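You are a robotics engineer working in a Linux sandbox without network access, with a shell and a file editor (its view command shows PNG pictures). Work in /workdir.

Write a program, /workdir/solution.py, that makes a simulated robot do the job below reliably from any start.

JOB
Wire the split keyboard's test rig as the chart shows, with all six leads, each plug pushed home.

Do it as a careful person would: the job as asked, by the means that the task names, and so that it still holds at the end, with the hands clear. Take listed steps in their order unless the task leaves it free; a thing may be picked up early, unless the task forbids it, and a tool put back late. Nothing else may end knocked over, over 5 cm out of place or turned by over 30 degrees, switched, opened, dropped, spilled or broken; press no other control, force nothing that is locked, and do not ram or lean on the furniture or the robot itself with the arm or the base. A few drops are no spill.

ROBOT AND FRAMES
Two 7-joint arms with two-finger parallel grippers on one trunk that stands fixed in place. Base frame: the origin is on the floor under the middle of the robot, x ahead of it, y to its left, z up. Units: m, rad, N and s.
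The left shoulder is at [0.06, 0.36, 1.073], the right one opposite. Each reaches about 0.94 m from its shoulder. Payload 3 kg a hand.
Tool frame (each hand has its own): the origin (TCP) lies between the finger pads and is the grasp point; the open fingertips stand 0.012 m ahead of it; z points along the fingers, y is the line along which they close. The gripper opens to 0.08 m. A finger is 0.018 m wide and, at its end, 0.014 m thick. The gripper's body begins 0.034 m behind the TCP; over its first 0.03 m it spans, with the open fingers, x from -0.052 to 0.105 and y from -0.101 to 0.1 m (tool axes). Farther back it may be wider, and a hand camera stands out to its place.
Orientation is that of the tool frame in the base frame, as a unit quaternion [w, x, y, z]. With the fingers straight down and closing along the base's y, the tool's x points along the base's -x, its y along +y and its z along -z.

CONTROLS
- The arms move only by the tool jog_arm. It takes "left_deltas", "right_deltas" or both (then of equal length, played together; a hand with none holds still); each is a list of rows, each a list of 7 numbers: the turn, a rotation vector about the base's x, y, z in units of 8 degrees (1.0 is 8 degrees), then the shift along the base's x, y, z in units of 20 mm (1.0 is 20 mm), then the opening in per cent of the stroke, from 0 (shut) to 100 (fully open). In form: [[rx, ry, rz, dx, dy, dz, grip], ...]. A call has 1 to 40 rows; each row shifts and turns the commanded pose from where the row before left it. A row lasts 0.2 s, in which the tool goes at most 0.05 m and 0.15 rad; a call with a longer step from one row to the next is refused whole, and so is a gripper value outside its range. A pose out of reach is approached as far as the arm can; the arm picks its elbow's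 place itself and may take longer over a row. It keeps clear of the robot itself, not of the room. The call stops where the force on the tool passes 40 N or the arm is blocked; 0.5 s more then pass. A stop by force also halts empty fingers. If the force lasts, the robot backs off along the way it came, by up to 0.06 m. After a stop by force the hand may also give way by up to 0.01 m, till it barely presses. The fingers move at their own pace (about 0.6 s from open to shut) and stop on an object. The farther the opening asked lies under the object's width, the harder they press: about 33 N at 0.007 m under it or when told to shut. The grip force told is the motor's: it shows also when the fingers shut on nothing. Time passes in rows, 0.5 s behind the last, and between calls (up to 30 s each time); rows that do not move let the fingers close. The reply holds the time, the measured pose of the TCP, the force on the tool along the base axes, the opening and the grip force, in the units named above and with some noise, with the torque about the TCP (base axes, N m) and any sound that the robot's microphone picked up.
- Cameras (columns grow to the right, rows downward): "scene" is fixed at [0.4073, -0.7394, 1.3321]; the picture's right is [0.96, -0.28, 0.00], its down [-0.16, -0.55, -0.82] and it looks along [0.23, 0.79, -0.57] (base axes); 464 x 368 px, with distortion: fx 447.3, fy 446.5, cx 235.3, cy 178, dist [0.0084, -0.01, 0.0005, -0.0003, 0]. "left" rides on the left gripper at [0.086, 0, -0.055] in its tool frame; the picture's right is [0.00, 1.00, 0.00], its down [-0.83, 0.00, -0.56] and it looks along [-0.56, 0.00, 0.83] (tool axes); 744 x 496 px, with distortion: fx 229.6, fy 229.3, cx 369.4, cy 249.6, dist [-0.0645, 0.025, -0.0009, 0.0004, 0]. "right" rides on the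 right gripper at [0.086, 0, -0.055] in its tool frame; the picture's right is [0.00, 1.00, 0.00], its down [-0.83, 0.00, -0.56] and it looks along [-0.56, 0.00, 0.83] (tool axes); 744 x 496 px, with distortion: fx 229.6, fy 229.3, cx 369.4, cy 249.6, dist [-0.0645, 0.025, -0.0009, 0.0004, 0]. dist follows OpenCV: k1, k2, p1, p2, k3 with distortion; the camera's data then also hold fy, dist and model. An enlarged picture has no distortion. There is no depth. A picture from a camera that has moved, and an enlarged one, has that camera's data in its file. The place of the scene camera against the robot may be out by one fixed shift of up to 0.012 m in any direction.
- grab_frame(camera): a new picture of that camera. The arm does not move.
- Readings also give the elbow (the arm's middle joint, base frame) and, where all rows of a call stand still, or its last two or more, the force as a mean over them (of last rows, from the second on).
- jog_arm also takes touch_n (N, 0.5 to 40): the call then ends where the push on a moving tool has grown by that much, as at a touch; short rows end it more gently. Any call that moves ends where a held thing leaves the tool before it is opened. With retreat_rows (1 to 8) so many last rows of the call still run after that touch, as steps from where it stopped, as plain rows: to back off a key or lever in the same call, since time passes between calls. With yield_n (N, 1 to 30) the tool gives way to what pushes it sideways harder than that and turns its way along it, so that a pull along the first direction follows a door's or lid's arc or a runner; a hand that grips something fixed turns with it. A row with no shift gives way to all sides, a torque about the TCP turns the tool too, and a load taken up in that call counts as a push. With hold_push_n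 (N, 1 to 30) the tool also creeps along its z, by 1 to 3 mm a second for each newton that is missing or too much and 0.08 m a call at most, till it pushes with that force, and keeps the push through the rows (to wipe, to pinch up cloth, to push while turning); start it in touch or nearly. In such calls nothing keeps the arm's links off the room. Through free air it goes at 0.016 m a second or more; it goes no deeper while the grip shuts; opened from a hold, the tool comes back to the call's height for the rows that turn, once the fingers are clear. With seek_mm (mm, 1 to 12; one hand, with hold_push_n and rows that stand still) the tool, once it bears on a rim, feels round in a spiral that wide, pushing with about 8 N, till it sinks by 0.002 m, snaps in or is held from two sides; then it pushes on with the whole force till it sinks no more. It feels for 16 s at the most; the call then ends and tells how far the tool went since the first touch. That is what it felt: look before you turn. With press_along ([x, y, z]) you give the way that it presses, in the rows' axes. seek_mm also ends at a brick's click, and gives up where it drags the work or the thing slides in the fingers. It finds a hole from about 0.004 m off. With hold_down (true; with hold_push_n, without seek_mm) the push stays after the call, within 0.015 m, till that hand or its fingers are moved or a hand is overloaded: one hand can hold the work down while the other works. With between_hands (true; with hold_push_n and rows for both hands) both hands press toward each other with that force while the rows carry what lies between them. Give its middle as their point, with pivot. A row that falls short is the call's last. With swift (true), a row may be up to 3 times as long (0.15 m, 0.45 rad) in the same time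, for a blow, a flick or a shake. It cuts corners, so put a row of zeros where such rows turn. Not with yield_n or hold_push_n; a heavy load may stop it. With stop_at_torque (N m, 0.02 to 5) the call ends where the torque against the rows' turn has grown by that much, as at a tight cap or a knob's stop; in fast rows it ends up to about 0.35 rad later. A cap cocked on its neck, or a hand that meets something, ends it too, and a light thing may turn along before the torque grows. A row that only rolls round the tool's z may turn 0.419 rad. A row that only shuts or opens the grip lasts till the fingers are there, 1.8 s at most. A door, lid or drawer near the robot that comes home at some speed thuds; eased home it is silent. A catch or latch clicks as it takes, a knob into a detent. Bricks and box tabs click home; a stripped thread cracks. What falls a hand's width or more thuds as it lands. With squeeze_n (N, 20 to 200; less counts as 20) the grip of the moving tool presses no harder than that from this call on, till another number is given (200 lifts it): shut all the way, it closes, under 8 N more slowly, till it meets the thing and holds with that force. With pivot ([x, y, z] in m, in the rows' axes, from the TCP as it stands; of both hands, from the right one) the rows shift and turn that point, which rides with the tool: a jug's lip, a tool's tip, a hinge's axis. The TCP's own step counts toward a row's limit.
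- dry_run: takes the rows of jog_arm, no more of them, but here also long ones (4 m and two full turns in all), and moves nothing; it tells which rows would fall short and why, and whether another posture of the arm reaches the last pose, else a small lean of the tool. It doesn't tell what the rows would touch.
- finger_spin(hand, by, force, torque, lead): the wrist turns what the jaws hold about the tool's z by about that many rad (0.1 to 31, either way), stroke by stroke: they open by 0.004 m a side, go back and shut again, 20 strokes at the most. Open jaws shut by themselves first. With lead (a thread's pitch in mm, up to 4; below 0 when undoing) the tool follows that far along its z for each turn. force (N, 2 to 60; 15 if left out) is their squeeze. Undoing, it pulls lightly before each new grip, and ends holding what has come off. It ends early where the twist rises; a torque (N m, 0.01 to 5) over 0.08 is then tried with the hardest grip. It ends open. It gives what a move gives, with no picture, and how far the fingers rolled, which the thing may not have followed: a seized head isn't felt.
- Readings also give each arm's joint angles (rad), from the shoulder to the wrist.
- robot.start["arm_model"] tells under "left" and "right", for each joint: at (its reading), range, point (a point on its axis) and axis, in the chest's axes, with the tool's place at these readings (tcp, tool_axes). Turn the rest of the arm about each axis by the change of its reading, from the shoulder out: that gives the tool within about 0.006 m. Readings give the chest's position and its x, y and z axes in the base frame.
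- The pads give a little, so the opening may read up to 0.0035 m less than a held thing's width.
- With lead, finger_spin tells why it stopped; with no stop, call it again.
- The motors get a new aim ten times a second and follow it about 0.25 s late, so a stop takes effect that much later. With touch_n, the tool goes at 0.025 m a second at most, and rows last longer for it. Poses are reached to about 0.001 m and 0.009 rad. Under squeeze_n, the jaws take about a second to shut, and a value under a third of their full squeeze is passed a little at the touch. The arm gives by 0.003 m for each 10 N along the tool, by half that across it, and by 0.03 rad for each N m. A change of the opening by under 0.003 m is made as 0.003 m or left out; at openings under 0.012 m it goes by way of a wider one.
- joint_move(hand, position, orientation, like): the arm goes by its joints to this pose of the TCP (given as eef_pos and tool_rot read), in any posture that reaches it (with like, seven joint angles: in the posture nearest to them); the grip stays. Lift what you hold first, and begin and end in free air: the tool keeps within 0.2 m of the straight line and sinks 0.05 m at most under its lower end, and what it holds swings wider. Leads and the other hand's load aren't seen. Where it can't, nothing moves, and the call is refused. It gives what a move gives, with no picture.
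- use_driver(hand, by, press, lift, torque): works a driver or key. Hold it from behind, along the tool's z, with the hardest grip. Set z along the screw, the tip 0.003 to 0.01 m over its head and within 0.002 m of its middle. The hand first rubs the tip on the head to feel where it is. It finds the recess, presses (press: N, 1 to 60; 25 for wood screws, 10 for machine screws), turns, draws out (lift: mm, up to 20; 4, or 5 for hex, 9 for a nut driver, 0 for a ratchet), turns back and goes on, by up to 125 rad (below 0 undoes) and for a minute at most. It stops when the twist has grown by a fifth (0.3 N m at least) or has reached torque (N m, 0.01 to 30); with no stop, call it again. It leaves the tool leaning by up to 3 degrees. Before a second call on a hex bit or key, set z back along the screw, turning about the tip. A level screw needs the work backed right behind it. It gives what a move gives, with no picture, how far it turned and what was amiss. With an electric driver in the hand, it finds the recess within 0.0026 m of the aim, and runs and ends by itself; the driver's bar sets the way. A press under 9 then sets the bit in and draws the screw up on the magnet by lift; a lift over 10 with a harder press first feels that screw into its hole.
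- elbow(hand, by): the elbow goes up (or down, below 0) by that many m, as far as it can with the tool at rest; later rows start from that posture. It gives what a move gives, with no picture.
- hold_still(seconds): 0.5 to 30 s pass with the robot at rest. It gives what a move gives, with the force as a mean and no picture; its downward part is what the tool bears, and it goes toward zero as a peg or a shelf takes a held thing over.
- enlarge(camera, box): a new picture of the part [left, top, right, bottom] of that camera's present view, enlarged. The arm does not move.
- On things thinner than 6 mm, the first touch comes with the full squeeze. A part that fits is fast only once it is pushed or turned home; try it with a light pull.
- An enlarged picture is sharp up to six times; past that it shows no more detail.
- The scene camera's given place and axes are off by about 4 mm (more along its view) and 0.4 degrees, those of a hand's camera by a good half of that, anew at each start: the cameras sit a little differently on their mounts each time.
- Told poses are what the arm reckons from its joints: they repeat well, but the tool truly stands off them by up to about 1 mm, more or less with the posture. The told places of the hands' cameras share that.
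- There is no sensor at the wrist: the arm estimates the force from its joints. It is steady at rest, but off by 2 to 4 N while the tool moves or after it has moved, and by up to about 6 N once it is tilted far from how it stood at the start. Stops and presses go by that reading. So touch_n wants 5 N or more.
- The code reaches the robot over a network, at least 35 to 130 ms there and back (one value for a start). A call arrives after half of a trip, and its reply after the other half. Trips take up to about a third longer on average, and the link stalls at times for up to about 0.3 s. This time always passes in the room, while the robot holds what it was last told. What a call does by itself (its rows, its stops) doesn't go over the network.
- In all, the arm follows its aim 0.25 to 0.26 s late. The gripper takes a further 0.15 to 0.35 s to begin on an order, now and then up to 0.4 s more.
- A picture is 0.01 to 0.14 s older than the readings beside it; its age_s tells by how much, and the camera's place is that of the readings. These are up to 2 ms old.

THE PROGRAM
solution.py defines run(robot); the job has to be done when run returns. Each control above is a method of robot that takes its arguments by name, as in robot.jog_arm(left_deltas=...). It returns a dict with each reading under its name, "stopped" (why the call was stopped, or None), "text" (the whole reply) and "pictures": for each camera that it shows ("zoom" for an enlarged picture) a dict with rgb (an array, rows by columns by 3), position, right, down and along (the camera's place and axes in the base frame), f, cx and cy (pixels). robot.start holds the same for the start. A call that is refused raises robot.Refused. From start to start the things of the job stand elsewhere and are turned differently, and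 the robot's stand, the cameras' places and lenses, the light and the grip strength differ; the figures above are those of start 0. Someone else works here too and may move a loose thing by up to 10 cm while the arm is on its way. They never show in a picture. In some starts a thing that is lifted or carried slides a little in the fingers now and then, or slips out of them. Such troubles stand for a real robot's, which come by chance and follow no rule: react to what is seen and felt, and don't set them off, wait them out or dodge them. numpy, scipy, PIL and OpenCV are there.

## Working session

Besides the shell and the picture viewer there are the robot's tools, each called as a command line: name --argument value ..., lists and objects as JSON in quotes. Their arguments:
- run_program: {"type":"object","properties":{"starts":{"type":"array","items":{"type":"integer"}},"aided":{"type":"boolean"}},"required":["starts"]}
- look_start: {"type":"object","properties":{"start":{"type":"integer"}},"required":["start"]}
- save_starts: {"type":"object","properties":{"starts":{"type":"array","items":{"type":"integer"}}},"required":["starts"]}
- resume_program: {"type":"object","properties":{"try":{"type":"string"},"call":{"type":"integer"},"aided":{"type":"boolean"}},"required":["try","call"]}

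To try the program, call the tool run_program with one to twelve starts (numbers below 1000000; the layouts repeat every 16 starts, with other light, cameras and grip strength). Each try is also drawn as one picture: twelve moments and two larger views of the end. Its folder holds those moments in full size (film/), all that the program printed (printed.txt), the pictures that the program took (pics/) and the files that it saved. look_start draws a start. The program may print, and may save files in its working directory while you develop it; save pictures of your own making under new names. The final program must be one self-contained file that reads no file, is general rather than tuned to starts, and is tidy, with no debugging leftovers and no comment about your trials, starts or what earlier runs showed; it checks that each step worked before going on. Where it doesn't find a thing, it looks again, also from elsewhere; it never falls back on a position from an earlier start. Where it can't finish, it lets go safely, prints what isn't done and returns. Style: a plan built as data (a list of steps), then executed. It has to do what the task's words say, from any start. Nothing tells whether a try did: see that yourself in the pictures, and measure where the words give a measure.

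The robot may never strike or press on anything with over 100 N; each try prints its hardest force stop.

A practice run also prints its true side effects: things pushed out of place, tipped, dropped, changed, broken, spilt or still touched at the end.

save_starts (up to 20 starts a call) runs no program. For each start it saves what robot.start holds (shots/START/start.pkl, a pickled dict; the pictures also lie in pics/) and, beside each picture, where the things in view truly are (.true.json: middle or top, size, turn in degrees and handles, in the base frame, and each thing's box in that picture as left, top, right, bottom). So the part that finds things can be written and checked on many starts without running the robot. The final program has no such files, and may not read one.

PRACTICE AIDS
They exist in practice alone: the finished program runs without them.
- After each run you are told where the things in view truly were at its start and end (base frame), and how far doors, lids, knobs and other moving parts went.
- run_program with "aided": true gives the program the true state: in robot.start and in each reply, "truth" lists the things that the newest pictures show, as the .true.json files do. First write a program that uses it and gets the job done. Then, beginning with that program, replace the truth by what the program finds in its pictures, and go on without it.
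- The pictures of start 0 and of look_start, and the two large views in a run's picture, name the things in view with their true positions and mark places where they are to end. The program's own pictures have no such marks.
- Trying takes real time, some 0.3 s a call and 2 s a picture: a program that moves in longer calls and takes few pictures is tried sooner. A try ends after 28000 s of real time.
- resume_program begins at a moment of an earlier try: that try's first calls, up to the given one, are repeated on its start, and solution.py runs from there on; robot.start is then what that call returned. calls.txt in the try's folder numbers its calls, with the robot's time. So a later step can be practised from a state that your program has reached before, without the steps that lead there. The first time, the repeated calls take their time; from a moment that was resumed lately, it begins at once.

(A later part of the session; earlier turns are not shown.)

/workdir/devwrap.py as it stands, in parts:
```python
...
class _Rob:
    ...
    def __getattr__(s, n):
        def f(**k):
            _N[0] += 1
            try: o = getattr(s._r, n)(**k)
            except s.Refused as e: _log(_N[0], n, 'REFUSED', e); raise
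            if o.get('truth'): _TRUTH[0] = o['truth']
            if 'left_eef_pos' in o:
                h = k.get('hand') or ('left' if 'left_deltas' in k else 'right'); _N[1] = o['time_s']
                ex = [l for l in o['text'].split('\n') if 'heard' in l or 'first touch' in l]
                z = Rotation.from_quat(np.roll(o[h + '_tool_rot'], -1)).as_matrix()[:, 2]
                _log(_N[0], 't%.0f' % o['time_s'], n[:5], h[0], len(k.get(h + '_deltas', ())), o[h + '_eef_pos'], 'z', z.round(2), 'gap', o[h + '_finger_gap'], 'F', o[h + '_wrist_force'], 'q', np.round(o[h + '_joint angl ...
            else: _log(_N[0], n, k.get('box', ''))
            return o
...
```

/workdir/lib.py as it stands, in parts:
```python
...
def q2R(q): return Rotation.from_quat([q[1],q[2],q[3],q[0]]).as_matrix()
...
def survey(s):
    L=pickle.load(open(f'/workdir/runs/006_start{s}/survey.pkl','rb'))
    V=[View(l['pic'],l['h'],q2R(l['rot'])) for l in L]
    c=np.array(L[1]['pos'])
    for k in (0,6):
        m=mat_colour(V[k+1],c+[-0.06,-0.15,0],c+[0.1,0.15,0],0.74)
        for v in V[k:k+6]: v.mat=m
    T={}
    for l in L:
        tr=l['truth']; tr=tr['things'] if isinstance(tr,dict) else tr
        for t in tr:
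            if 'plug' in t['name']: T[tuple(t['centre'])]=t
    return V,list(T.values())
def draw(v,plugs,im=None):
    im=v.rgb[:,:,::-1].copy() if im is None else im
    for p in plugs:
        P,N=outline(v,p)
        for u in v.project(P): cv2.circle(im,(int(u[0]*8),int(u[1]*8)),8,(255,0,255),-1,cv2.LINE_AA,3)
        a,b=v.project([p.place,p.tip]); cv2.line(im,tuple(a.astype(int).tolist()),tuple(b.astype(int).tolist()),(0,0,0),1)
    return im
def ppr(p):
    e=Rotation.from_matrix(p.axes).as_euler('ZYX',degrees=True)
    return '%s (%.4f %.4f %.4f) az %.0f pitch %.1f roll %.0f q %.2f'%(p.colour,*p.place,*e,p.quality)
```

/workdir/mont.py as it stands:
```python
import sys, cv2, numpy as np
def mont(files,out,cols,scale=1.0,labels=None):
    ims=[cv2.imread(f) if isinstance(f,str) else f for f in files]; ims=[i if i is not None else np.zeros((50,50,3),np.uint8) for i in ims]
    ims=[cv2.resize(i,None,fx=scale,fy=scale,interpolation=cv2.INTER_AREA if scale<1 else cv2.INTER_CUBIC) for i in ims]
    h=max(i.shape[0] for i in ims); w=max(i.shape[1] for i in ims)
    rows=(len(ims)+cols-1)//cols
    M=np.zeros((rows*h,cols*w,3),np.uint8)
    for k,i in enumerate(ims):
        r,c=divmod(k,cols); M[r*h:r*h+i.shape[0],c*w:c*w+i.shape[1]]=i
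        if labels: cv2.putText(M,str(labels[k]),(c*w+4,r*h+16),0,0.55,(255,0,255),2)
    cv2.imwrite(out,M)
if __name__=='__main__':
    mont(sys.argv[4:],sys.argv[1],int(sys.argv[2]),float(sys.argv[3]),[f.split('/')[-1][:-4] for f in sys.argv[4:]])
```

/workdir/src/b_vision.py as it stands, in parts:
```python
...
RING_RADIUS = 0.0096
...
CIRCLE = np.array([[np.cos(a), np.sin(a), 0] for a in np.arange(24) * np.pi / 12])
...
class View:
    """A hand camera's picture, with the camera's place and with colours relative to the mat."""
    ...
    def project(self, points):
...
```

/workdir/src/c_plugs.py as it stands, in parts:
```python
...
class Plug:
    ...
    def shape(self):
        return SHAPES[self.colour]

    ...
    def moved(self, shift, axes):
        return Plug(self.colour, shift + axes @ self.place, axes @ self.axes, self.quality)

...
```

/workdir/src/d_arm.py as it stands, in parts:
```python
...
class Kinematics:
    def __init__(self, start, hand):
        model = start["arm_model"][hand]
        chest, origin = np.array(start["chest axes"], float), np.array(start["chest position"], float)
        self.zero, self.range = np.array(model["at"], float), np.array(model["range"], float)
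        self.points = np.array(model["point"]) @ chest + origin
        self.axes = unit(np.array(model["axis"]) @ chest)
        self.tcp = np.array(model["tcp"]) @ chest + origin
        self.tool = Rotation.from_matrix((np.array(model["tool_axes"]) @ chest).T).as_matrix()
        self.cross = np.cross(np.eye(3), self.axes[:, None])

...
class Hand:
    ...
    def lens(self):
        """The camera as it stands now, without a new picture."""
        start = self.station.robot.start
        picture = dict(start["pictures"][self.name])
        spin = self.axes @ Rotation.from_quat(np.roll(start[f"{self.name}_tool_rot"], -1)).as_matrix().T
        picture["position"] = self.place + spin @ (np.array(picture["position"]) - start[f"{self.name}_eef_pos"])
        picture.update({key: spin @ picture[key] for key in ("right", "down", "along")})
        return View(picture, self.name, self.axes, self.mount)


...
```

```bash
cd /workdir; cut -c1-230 runs/008_start17/log.txt | sed -n '18,200p'
```

```text
16 t30 jog_a l 7 [0.739, 0.1663, 0.9206] z [ 0.5   0.   -0.87] gap 0.0802 F [0.9, 2.1, -1.9] q [ 0.52  0.52 -0.26  1.96 -0.2   0.18  0.51] 
17 grab_frame 
18 t33 jog_a l 12 [0.3999, 0.4495, 1.0995] z [ 0.01 -0.   -1.  ] gap 0.0802 F [1.5, -0.7, 0.6] q [ 0.16 -0.69 -0.36  2.6  -0.24  1.21 -0.04] 
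19 t38 jog_a r 15 [0.7183, 0.006, 0.9004] z [ 0.17 -0.   -0.98] gap 0.0802 F [0.9, 0.7, 0.0] q [ 0.44  0.75  0.1   1.44 -0.22  0.81 -0.39] 
20 grab_frame 
21 t42 jog_a r 14 [0.7187, 0.008, 0.8995] z [ 0.17 -0.   -0.99] gap 0.0802 F [-0.2, -0.3, 1.1] q [ 0.73  0.78 -0.27  1.43  0.13  0.81  1.34] 
22 grab_frame 
23 t44 jog_a r 7 [0.7393, 0.0062, 0.92] z [ 0.5   0.   -0.86] gap 0.0802 F [-0.7, -0.3, 0.8] q [ 0.75  0.71 -0.28  1.62 -0.24  0.39  0.76] 
24 grab_frame 
  > 24 survey [.] -> None cpu 2.1
== 24 recover [.]
  > 24 recover [.] -> None cpu 0.0
== 24 plug_in_first [. red left POWER tester POWER L]
25 t49 jog_a r 15 [0.4003, -0.4492, 1.0993] z [ 0.  0. -1.] gap 0.0802 F [0.6, 0.3, -0.5] q [ 0.29 -0.72 -0.48  2.59 -0.32  1.24  0.04] 
  > 25 choose_hand [. red left POWER [0.691  0.2228 0.7404]] -> left cpu 0.1
26 t52 jog_a l 10 [0.6313, 0.2233, 0.9115] z [-0.17 -0.   -0.98] gap 0.0802 F [1.2, -0.2, 0.5] q [ 0.39  0.4  -0.18  1.92  0.13  1.    0.14] 
27 grab_frame 
  > 27 lying_plugs [left red 0.2228 0] -> [. [<red [ 0.677  -0.0252  0.7464] az0 p0.0 r0 q1.00> <red [0.727  0.2328 0.7464] az0 p0.0 r0 q0.99> <red [0.727  0.2708 0.7464] az10 p0.0 r0 q0.98>]] cpu 0.1
  > 27 clutter [. <red [0.727  0.2328 0.7464] az0 p0.0 r0 q0.99>] -> 0.12805703 cpu 0.0
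  > 27 clutter [. <red [0.727  0.2708 0.7464] az10 p0.0 r0 q0.98>] -> 0.1530336 cpu 0.0
  > 27 choose_hand [. red left POWER [0.727  0.2328 0.7464]] -> left cpu 0.1
28 t54 jog_a l 4 [0.6999, 0.1726, 0.8202] z [ 0.3   0.   -0.95] gap 0.0422 F [0.6, 0.5, -0.6] q [ 0.52  0.65 -0.23  1.96  0.11  0.26  0.26] 
29 enlarge [396, 204, 505, 298]
30 t56 jog_a l 2 [0.7001, 0.2328, 0.8183] z [ 0.31 -0.   -0.95] gap 0.0422 F [0.3, 0.7, -0.3] q [ 0.39  0.62 -0.18  2.03  0.13  0.2   0.14] 
31 enlarge [312, 205, 424, 300]
  > 31 examine [left <red [0.727  0.2328 0.7464] az0 p0.0 r0 q0.99> 72] -> <red [0.7253 0.2332 0.747 ] az-3 p1.4 r1 q0.95> cpu 0.1
32 t58 jog_a l 4 [0.7152, 0.2335, 0.7728] z [ 0.3  -0.01 -0.95] gap 0.0209 F [0.2, 0.6, -0.3] q [ 0.33  0.75 -0.13  1.92  0.12  0.18  0.08] 
33 t59 jog_a l 5 [0.7204, 0.2333, 0.7548] z [ 0.28 -0.02 -0.96] gap 0.0209 F [0.3, 1.1, 0.3] q [ 0.31  0.8  -0.11  1.88  0.13  0.18  0.07] 
34 t60 jog_a l 1 [0.7203, 0.2334, 0.7548] z [ 0.28 -0.02 -0.96] gap 0.0106 F [0.2, 1.1, 0.3] q [ 0.31  0.8  -0.11  1.88  0.13  0.18  0.07] 
  > 34 grasp [left held([-2.5978  0.      8.9242] ang 72.2 q0.00) <red [0.7253 0.2332 0.747 ] az-3 p1.4 r1 q0.95> 72] -> None cpu 0.0
35 t62 jog_a l 3 [0.7197, 0.2334, 0.7841] z [ 0.28 -0.02 -0.96] gap 0.0106 F [0.7, 0.2, -2.1] q [ 0.32  0.73 -0.12  1.91  0.12  0.22  0.07] 
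36 t66 jog_a l 19 [0.6119, 0.2221, 1.1603] z [ 0.28 -0.01 -0.96] gap 0.0106 F [1.3, 0.7, 0.2] q [ 0.46 -0.14 -0.2   2.08 -0.11  0.92  0.26] 
37 grab_frame 
  > 37 free_spot [. . red [0.611  0.2216 0.7404]] -> [0.619  0.2336 0.7434] cpu 0.0
38 t71 joint l 0 [0.574, 0.2339, 1.1602] z [-0.18 -0.   -0.98] gap 0.0106 F [0.7, -0.4, 1.2] q [ 0.52  0.01 -0.3   1.8   0.04  1.51 -2.92] 
39 t75 joint l 0 [0.5738, 0.2335, 1.1409] z [ 0.91  0.29 -0.31] gap 0.0106 F [0.8, 3.1, -4.9] q [ 0.62 -0.35 -0.25  2.51 -1.88  0.73 -1.01] 
40 t78 jog_a l 14 [0.6586, 0.2339, 0.9804] z [ 0.91  0.29 -0.31] gap 0.0106 F [-0.2, 2.9, -4.2] q [ 0.58  0.2  -0.27  2.29 -2.21  0.74 -0.51] 
  > 40 hang_and_lay [left held([-2.5978  0.      8.9242] ang 72.2 q0.00) left POWER [0.611  0.2216 0.7404]] -> [0.619  0.2336 0.7434] cpu 0.2
41 t81 jog_a l 11 [0.7446, 0.3085, 0.8381] z [ 0.91  0.29 -0.31] gap 0.0106 F [0.0, 1.8, -3.7] q [ 0.42  0.68 -0.28  1.95 -2.48  0.72 -0.18] 
42 enlarge [318, 283, 420, 385]
  > 42 sight_held [left held([-2.1572  0.3532  8.4921] ang 72.0 q0.59)] -> None cpu 0.1
43 enlarge [348, 271, 420, 338]
  > 43 sight_socket [left held([-2.1572  0.3532  8.4921] ang 72.0 q0.59) left POWER] -> [0.7912 0.3116 0.7804] cpu 0.0
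44 t84 jog_a l 8 [0.7834, 0.3097, 0.8107] z [ 0.91  0.29 -0.31] gap 0.0106 F [0.2, 2.1, -4.4] q [ 0.38  0.82 -0.26  1.77 -2.46  0.68 -0.19] 
45 t88 jog_a l 3 [0.7833, 0.3092, 0.7979] z [ 0.91  0.3  -0.27] gap 0.0106 F [0.3, 2.4, -3.3] q [ 0.38  0.86 -0.26  1.76 -2.47  0.74 -0.17] STOP stopped in row 3 (left hand): it sank and bears again, or is held from two sides; the
  > 45 insert [left held([-2.1572  0.3532  8.4921] ang 72.0 q0.59) left POWER] -> None cpu 0.1
46 t89 jog_a l 1 [0.7833, 0.3092, 0.7979] z [ 0.92  0.29 -0.28] gap 0.0205 F [-0.3, 2.0, -3.2] q [ 0.38  0.86 -0.26  1.76 -2.47  0.74 -0.17] 
47 t90 jog_a l 3 [0.7517, 0.299, 0.8074] z [ 0.92  0.3  -0.27] gap 0.0205 F [0.1, 3.1, -5.0] q [ 0.43  0.78 -0.26  1.9  -2.47  0.79 -0.15] 
48 t92 jog_a l 7 [0.6804, 0.2989, 0.9202] z [ 0.91  0.3  -0.28] gap 0.0205 F [0.6, 2.3, -5.6] q [ 0.5   0.36 -0.31  2.25 -2.45  0.78 -0.26] 
  > 48 let_go [left] -> None cpu 0.0
  > 48 plug_in_first [. red left POWER tester POWER L] -> None cpu 0.7
== 48 recover [.]
  > 48 recover [.] -> None cpu 0.0
== 48 plug_in_second [. red tester POWER L left POWER]
  > 48 choose_hand [. red tester POWER L [0.619  0.2336 0.7434]] -> left cpu 0.0
49 t97 joint l 0 [0.651, 0.2343, 0.9112] z [ 0. -0. -1.] gap 0.0205 F [0.7, 1.0, 0.5] q [ 0.22  0.37 -0.01  2.01  0.01  0.76 -2.94] 
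50 t98 jog_a l 1 [0.6509, 0.2343, 0.9111] z [ 0. -0. -1.] gap 0.0794 F [0.7, 1.1, 0.4] q [ 0.22  0.37 -0.01  2.01  0.01  0.76 -2.94] 
51 grab_frame 
  > 51 lying_plugs [left red 0.2336 180] -> [. [<red [0.649  0.2836 0.7464] az-160 p0.0 r0 q0.99>]] cpu 0.1
52 t100 jog_a l 4 [0.7019, 0.2378, 0.8179] z [-0.38 -0.13 -0.91] gap 0.0414 F [1.8, 0.2, 1.5] q [ 0.15  0.87 -0.02  1.38  0.21  1.28 -2.76] 
53 enlarge [223, 203, 338, 297]
54 t101 jog_a l 2 [0.682, 0.2958, 0.8177] z [-0.38 -0.14 -0.92] gap 0.0414 F [1.1, -1.4, 3.6] q [ 0.09  0.78 -0.04  1.53  0.19  1.22 -2.84] 
55 enlarge [312, 205, 417, 299]
  > 55 examine [left <red [0.649  0.2836 0.7464] az-160 p0.0 r0 q0.99> 66] -> <red [0.6359 0.2845 0.7403] az-158 p9.5 r-16 q0.56> cpu 0.1
56 t103 jog_a l 5 [0.6432, 0.2881, 0.7707] z [-0.24 -0.1  -0.97] gap 0.0205 F [1.4, 0.0, 1.9] q [ 0.13  0.7  -0.04  1.85  0.19  0.84 -2.8 ] 
57 t104 jog_a l 5 [0.641, 0.2864, 0.7546] z [-0.24 -0.09 -0.97] gap 0.0205 F [0.3, 1.2, 6.1] q [ 0.13  0.73 -0.03  1.85  0.19  0.81 -2.8 ] 
58 t106 jog_a l 1 [0.6413, 0.2863, 0.7545] z [-0.24 -0.09 -0.97] gap 0.0106 F [0.1, 0.9, 7.7] q [ 0.13  0.73 -0.03  1.85  0.19  0.81 -2.81] 
  > 58 grasp [left held([-1.8349 -0.     15.216 ] ang 65.8 q0.00) <red [0.6359 0.2845 0.7403] az-158 p9.5 r-16 q0.56> 66] -> None cpu 0.0
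59 t107 jog_a l 3 [0.6407, 0.2861, 0.7828] z [-0.24 -0.09 -0.97] gap 0.0106 F [1.7, -0.8, 1.0] q [ 0.15  0.66 -0.05  1.87  0.2   0.85 -2.81] 
60 t108 jog_a l 5 [0.682, 0.2867, 0.8801] z [-0.24 -0.09 -0.97] gap 0.0106 F [1.2, -0.4, -0.4] q [ 0.13  0.59 -0.05  1.7   0.16  1.1  -2.77] 
61 t109 jog_a l 2 [0.6817, 0.2865, 0.9507] z [-0.24 -0.09 -0.97] gap 0.0106 F [1.4, -0.3, 0.9] q [ 0.12  0.49 -0.04  1.66  0.14  1.23 -2.74] 
62 t114 joint l 0 [0.6814, 0.2861, 0.951] z [ 0.91 -0.   -0.41] gap 0.0106 F [0.8, 2.6, -3.6] q [-0.64  0.36  0.76  2.2  -2.79  0.53 -0.49] 
63 t116 jog_a l 2 [0.6802, 0.2838, 0.8813] z [ 0.91 -0.   -0.41] gap 0.0106 F [0.3, 2.5, -3.6] q [-0.85  0.69  0.95  2.23 -2.86  0.75 -0.73] 
  > 63 bring_round [left held([-1.8349 -0.     15.216 ] ang 65.8 q0.00) tester POWER L] -> None cpu 0.1
64 t119 jog_a l 13 [0.7801, 0.1154, 0.8385] z [ 0.91  0.   -0.41] gap 0.0106 F [0.0, 3.1, -3.7] q [-0.36  1.06  0.84  1.71 -2.63  0.84 -1.  ] 
65 enlarge [316, 270, 418, 373]
  > 65 sight_held [left held([16.0023 -0.1858  1.2882] ang 43.6 q0.85)] -> None cpu 0.1
66 enlarge [334, 251, 407, 319]
  > 66 sight_socket [left held([16.0023 -0.1858  1.2882] ang 43.6 q0.85) tester POWER L] -> [0.8326 0.1136 0.7804] cpu 0.0
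  !! insert the plug sits too crooked for its socket
  > 66 insert [left held([16.0023 -0.1858  1.2882] ang 43.6 q0.85) tester POWER L] -> None cpu 0.2
  !! plug_in_second the plug sits too crooked for its socket
  > 66 plug_in_second [. red tester POWER L left POWER] -> None cpu 0.5
== 66 recover [.]
67 t121 jog_a l 7 [0.6712, 0.1167, 0.8812] z [ 0.91  0.   -0.41] gap 0.0106 F [-0.2, 3.3, -3.6] q [-0.51  0.78  0.97  2.15 -2.56  0.98 -0.87] 
68 t126 joint l 0 [0.6711, 0.1153, 0.88] z [-0.26  0.   -0.97] gap 0.0106 F [0.6, 0.6, 1.5] q [ 0.31  0.69  0.06  1.52  0.06  1.18 -2.81] 
69 t127 jog_a l 5 [0.671, 0.1159, 0.7813] z [-0.26  0.   -0.97] gap 0.0106 F [0.6, -0.2, 2.2] q [ 0.3   0.86  0.07  1.5   0.04  1.03 -2.81] 
70 t129 jog_a l 7 [0.6717, 0.115, 0.7563] z [-0.25  0.   -0.97] gap 0.0106 F [-1.1, 1.5, 6.2] q [ 0.3   0.91  0.07  1.48  0.03  0.98 -2.81] 
  > 70 put_down [left held([16.0023 -0.1858  1.2882] ang 43.6 q0.85)] -> None cpu 0.0
71 t130 jog_a l 1 [0.6717, 0.1146, 0.756] z [-0.24 -0.   -0.97] gap 0.0209 F [1.2, 1.0, 5.2] q [ 0.3   0.91  0.08  1.49  0.03  0.98 -2.81] 
72 t131 jog_a l 3 [0.6797, 0.1143, 0.7884] z [-0.26 -0.   -0.97] gap 0.0209 F [0.7, -0.8, 0.5] q [ 0.31  0.87  0.06  1.46  0.05  1.06 -2.82] 
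73 t133 jog_a l 6 [0.6801, 0.115, 0.9201] z [-0.26 -0.   -0.97] gap 0.0209 F [-0.5, -0.7, 0.9] q [ 0.28  0.67  0.09  1.45  0.04  1.26 -2.8 ] 
  > 73 let_go [left] -> None cpu 0.0
  > 73 recover [.] -> None cpu 0.1
== 73 plug_in_second [. red tester POWER L left POWER]
  > 73 choose_hand [. red tester POWER L [0.619  0.2336 0.7434]] -> left cpu 0.1
74 t135 jog_a l 4 [0.651, 0.2335, 0.9111] z [ 0.  0. -1.] gap 0.0802 F [1.4, -0.4, 1.4] q [ 0.21  0.37  0.    2.01 -0.    0.76 -2.93] 
75 grab_frame 
  > 75 lying_plugs [left red 0.2336 180] -> [. [<red [0.685  0.1136 0.7464] az180 p0.0 r0 q1.00>]] cpu 0.1
  !! examine the left arm has no clear way
  > 75 examine [left <red [0.685  0.1136 0.7464] az180 p0.0 r0 q1.00> 66] -> None cpu 0.1
  !! plug_in_second the left arm has no clear way
  > 75 plug_in_second [. red tester POWER L left POWER] -> None cpu 0.2
```

```bash
cd /workdir; cat >> lib.py <<'E'
def fat(o):
    if isinstance(o,tuple) and len(o)==2 and o[0]=='View': v=View.__new__(View); v.__dict__.update(o[1]); v.maps={}; return v
    if isinstance(o,tuple) and len(o)==2 and o[0]=='Plug': return Plug(**o[1])
    if isinstance(o,tuple) and len(o)==2 and o[0] in('Hand','Station'):
        class H: pass
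        h=H(); h.__dict__.update({k:fat(v) for k,v in o[1].items()})
        if o[0]=='Hand':
            h.place=np.array(h.readings[h.name+'_eef_pos']); h.axes=q2R(h.readings[h.name+'_tool_rot']); h.gap=h.readings[h.name+'_finger_gap']
        return h
    if isinstance(o,(list,tuple)): return [fat(x) for x in o]
    if isinstance(o,dict): return {k:fat(v) for k,v in o.items()}
    return o
def load(f):
    d=pickle.load(open(f,'rb')); t=d.pop('truth'); d=fat(d); d['truth']=(t['things'] if isinstance(t,dict) else t) or []; return d
def near_truth(d,p):
    c=p.place+p.along*p.shape.pin/2
    T=[t for t in d['truth'] if t['name']==p.colour+' plug']
    if not T: return None
    t=min(T,key=lambda t:np.linalg.norm(t['centre']-c)); return (c-t['centre'])*1000
def dumps(pat): return sorted(glob.glob('/workdir/runs/'+pat))
def tag(f): p=f.split('/'); return p[-3].replace('start','')+':'+p[-1][:3]
E
cat > vd.py <<'E'
from lib import *
import sys
ims=[];lab=[]
sc=float(sys.argv[1]); cols=int(sys.argv[2])
for pat in sys.argv[3:]:
  for f in dumps(pat):
    d=load(f); n=f.split('/')[-1][4:-4]
    for v in d['views']:
        P=[]
        if n=='examine' and d['result']: P=[d['result']]
        if n=='sight_held': h=d['after'][0]; P=[h.held.moved(h.place,h.axes)]
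        if n=='lying_plugs' and d['result']: P=d['result'][1]
        if n=='standing_plug' and d['result']: P=[d['result']]
        im=draw(v,P)
        if n=='sight_socket':
            for u in v.project(d['result']+RING_RADIUS*CIRCLE): cv2.circle(im,(int(u[0]),int(u[1])),2,(255,0,255),-1)
        if n in('examine','sight_held') and P: print(tag(f),n,ppr(P[0]),near_truth(d,P[0]))
        ims.append(im); lab.append(tag(f))
mont(ims,'view/a.png',cols,sc,lab)
E
python vd.py 0.6 5 '008*/dump/*sight_held*' '008_start17/dump/*examine*' '008_start17/dump/*sight_socket*'
```

```text
008_16:041 sight_held red (0.7149 0.1680 0.8409) az -2 pitch 70.4 roll -180 q 0.61 [ 2.4111 -0.0649  2.6784]
008_17:042 sight_held red (0.7518 0.3104 0.8335) az 13 pitch 89.8 roll 175 q 0.59 [-1.2066 -0.5648 -4.049 ]
008_17:065 sight_held red (0.7878 0.1155 0.8526) az 1 pitch 67.5 roll -179 q 0.85 [ 3.4855  0.4932 -1.5529]
008_19:041 sight_held red (0.7492 0.1080 0.8456) az -9 pitch 89.2 roll 171 q 0.57 [-3.6897 -1.0214  5.1092]
008_20:042 sight_held red (0.7073 0.2697 0.8378) az 13 pitch 60.9 roll 180 q 0.60 [5.4441 1.226  1.8993]
008_17:031 examine red (0.7253 0.2332 0.7470) az -3 pitch 1.4 roll 1 q 0.95 [ 4.8105 -0.0005  0.8708]
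008_17:031 examine red (0.7253 0.2332 0.7470) az -3 pitch 1.4 roll 1 q 0.95 [ 4.8105 -0.0005  0.8708]
008_17:055 examine red (0.6359 0.2845 0.7403) az -158 pitch 9.5 roll -16 q 0.56 [-21.1888  -7.1287  -8.4905]
008_17:055 examine red (0.6359 0.2845 0.7403) az -158 pitch 9.5 roll -16 q 0.56 [-21.1888  -7.1287  -8.4905]
```

View /workdir/view/a.png

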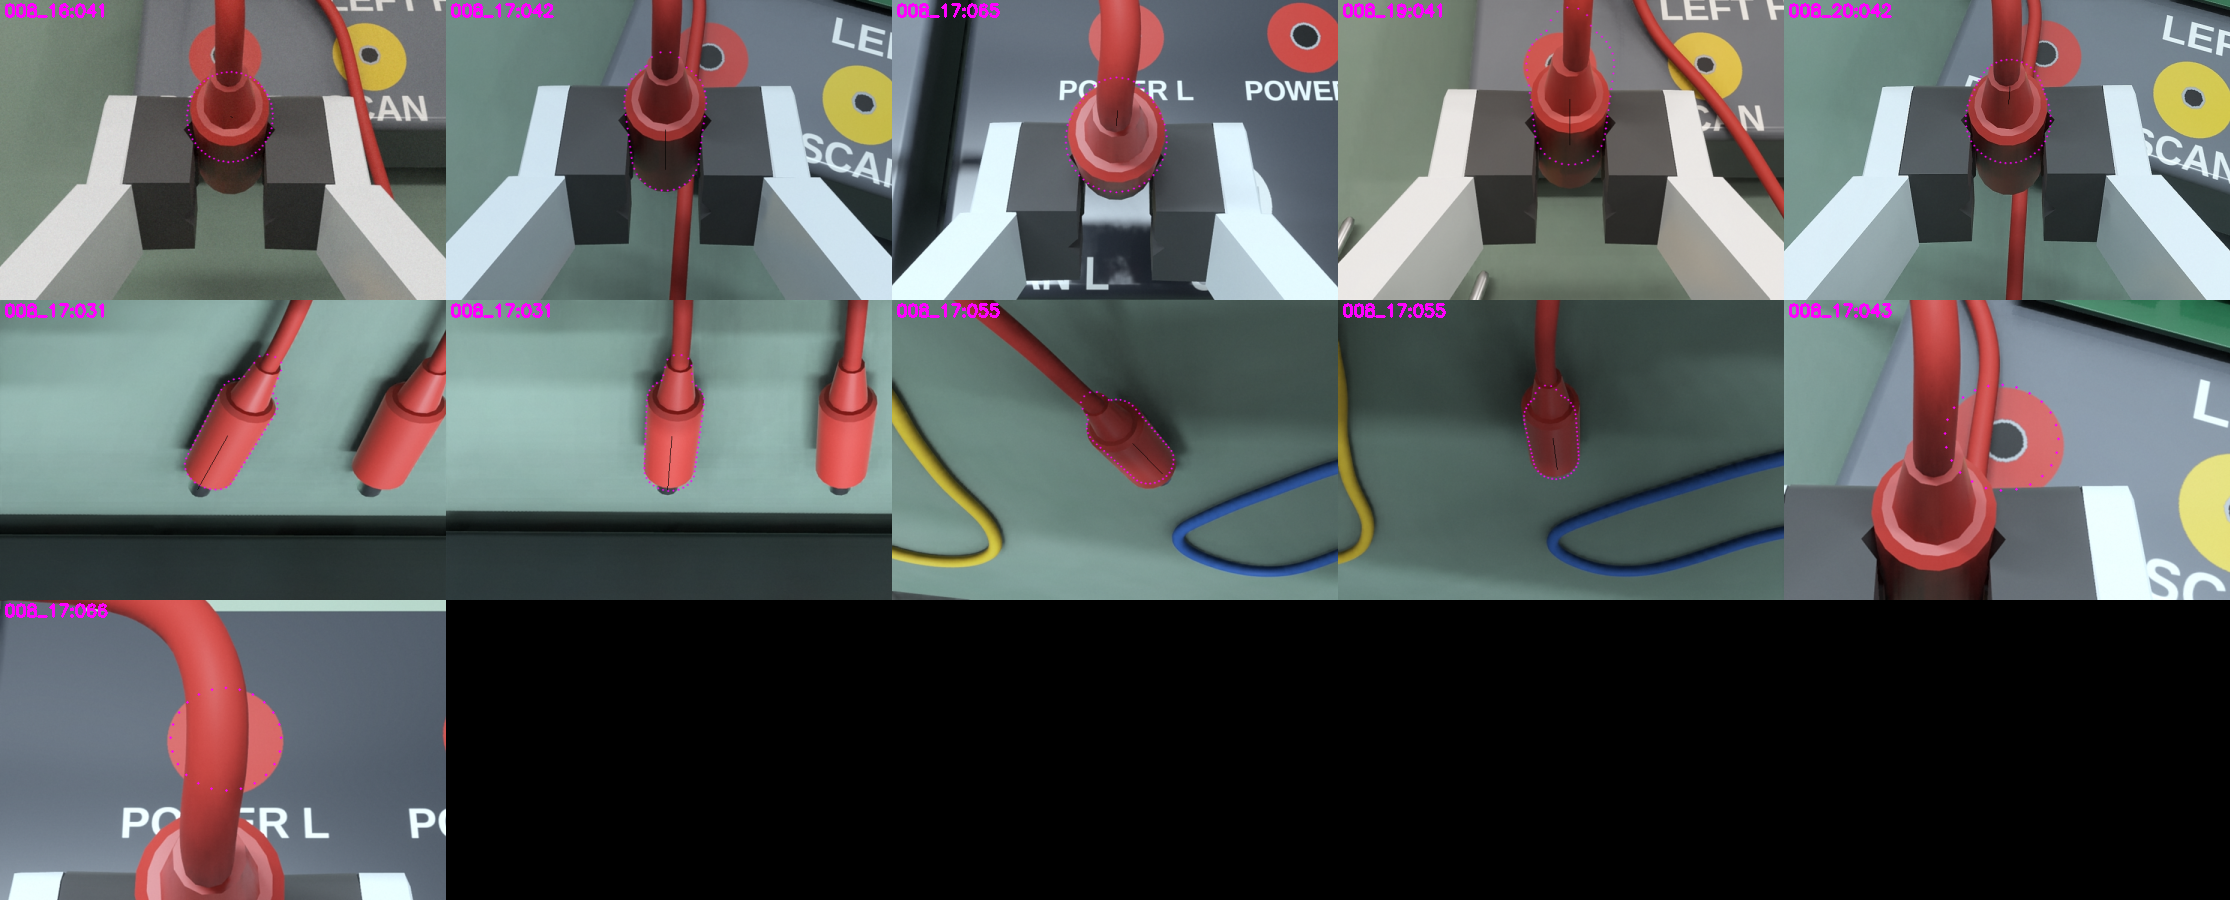

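```bash
cd /workdir; python - <<'E'
from lib import *
fs=sorted(glob.glob('runs/00[2-5]*/pics/*zoom.png'))
print(len(fs))
import os
sel=[]
for f in fs:
    j=json.load(open(f[:-4]+'.json'))
    if j['position'][2]<1.0: sel.append(f)
print(len(sel))
mont(sel[:40],'view/a.png',8,0.3,[f.split('/')[1][2:].replace('start','')+':'+f.split('/')[-1][:3] for f in sel[:40]])
E
```

```text
77
35
```

View /workdir/view/a.png

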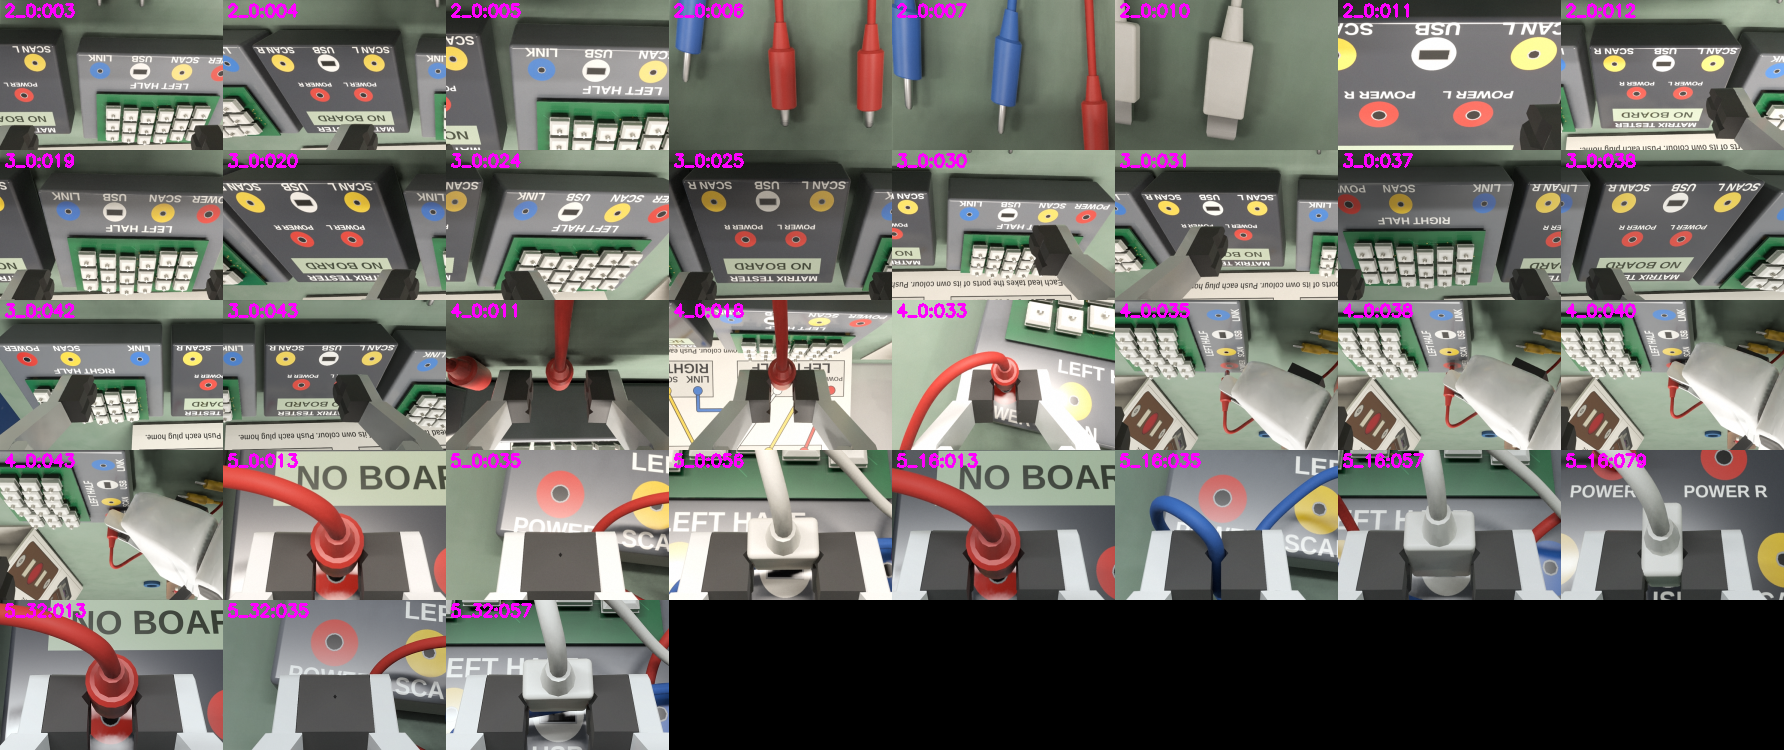

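```bash
cd /workdir; python - <<'E'
from lib import *
a=[cv2.imread(f'runs/002_start0/pics/{n}_zoom.png')[:,230:520] for n in ('006','007','010')]
b=cv2.imread('runs/005_start0/pics/056_zoom.png')[:,200:560]
c=load('runs/008_start17/dump/042_sight_held.pkl')['views'][0].rgb[:,220:520,::-1]
cv2.imwrite('view/a.png',np.hstack([i[:495] for i in a+[b,c]]))
for n in ('006','007','010'): print(json.load(open(f'runs/002_start0/pics/{n}_zoom.json')))
E
```

```text
{'position': [0.6342, 0.0605, 0.944], 'right': [-0.0003, 1.0, 0.0004], 'down': [0.8274, 0.0, 0.5616], 'along': [0.5616, 0.0005, -0.8274], 'f': 1329.3, 'cx': 476.0, 'cy': 817.9, 'age_s': 0.023}
{'position': [0.6341, 0.0606, 0.944], 'right': [-0.0003, 1.0, 0.0003], 'down': [0.8274, 0.0, 0.5616], 'along': [0.5616, 0.0005, -0.8274], 'f': 1294.1, 'cx': 772.2, 'cy': 975.5, 'age_s': 0.016}
{'position': [0.6129, -0.0921, 0.9138], 'right': [0.0001, 1.0, 0.0018], 'down': [0.8274, -0.0011, 0.5617], 'along': [0.5617, 0.0014, -0.8274], 'f': 1316.4, 'cx': 416.2, 'cy': 942.7, 'age_s': 0.039}
```

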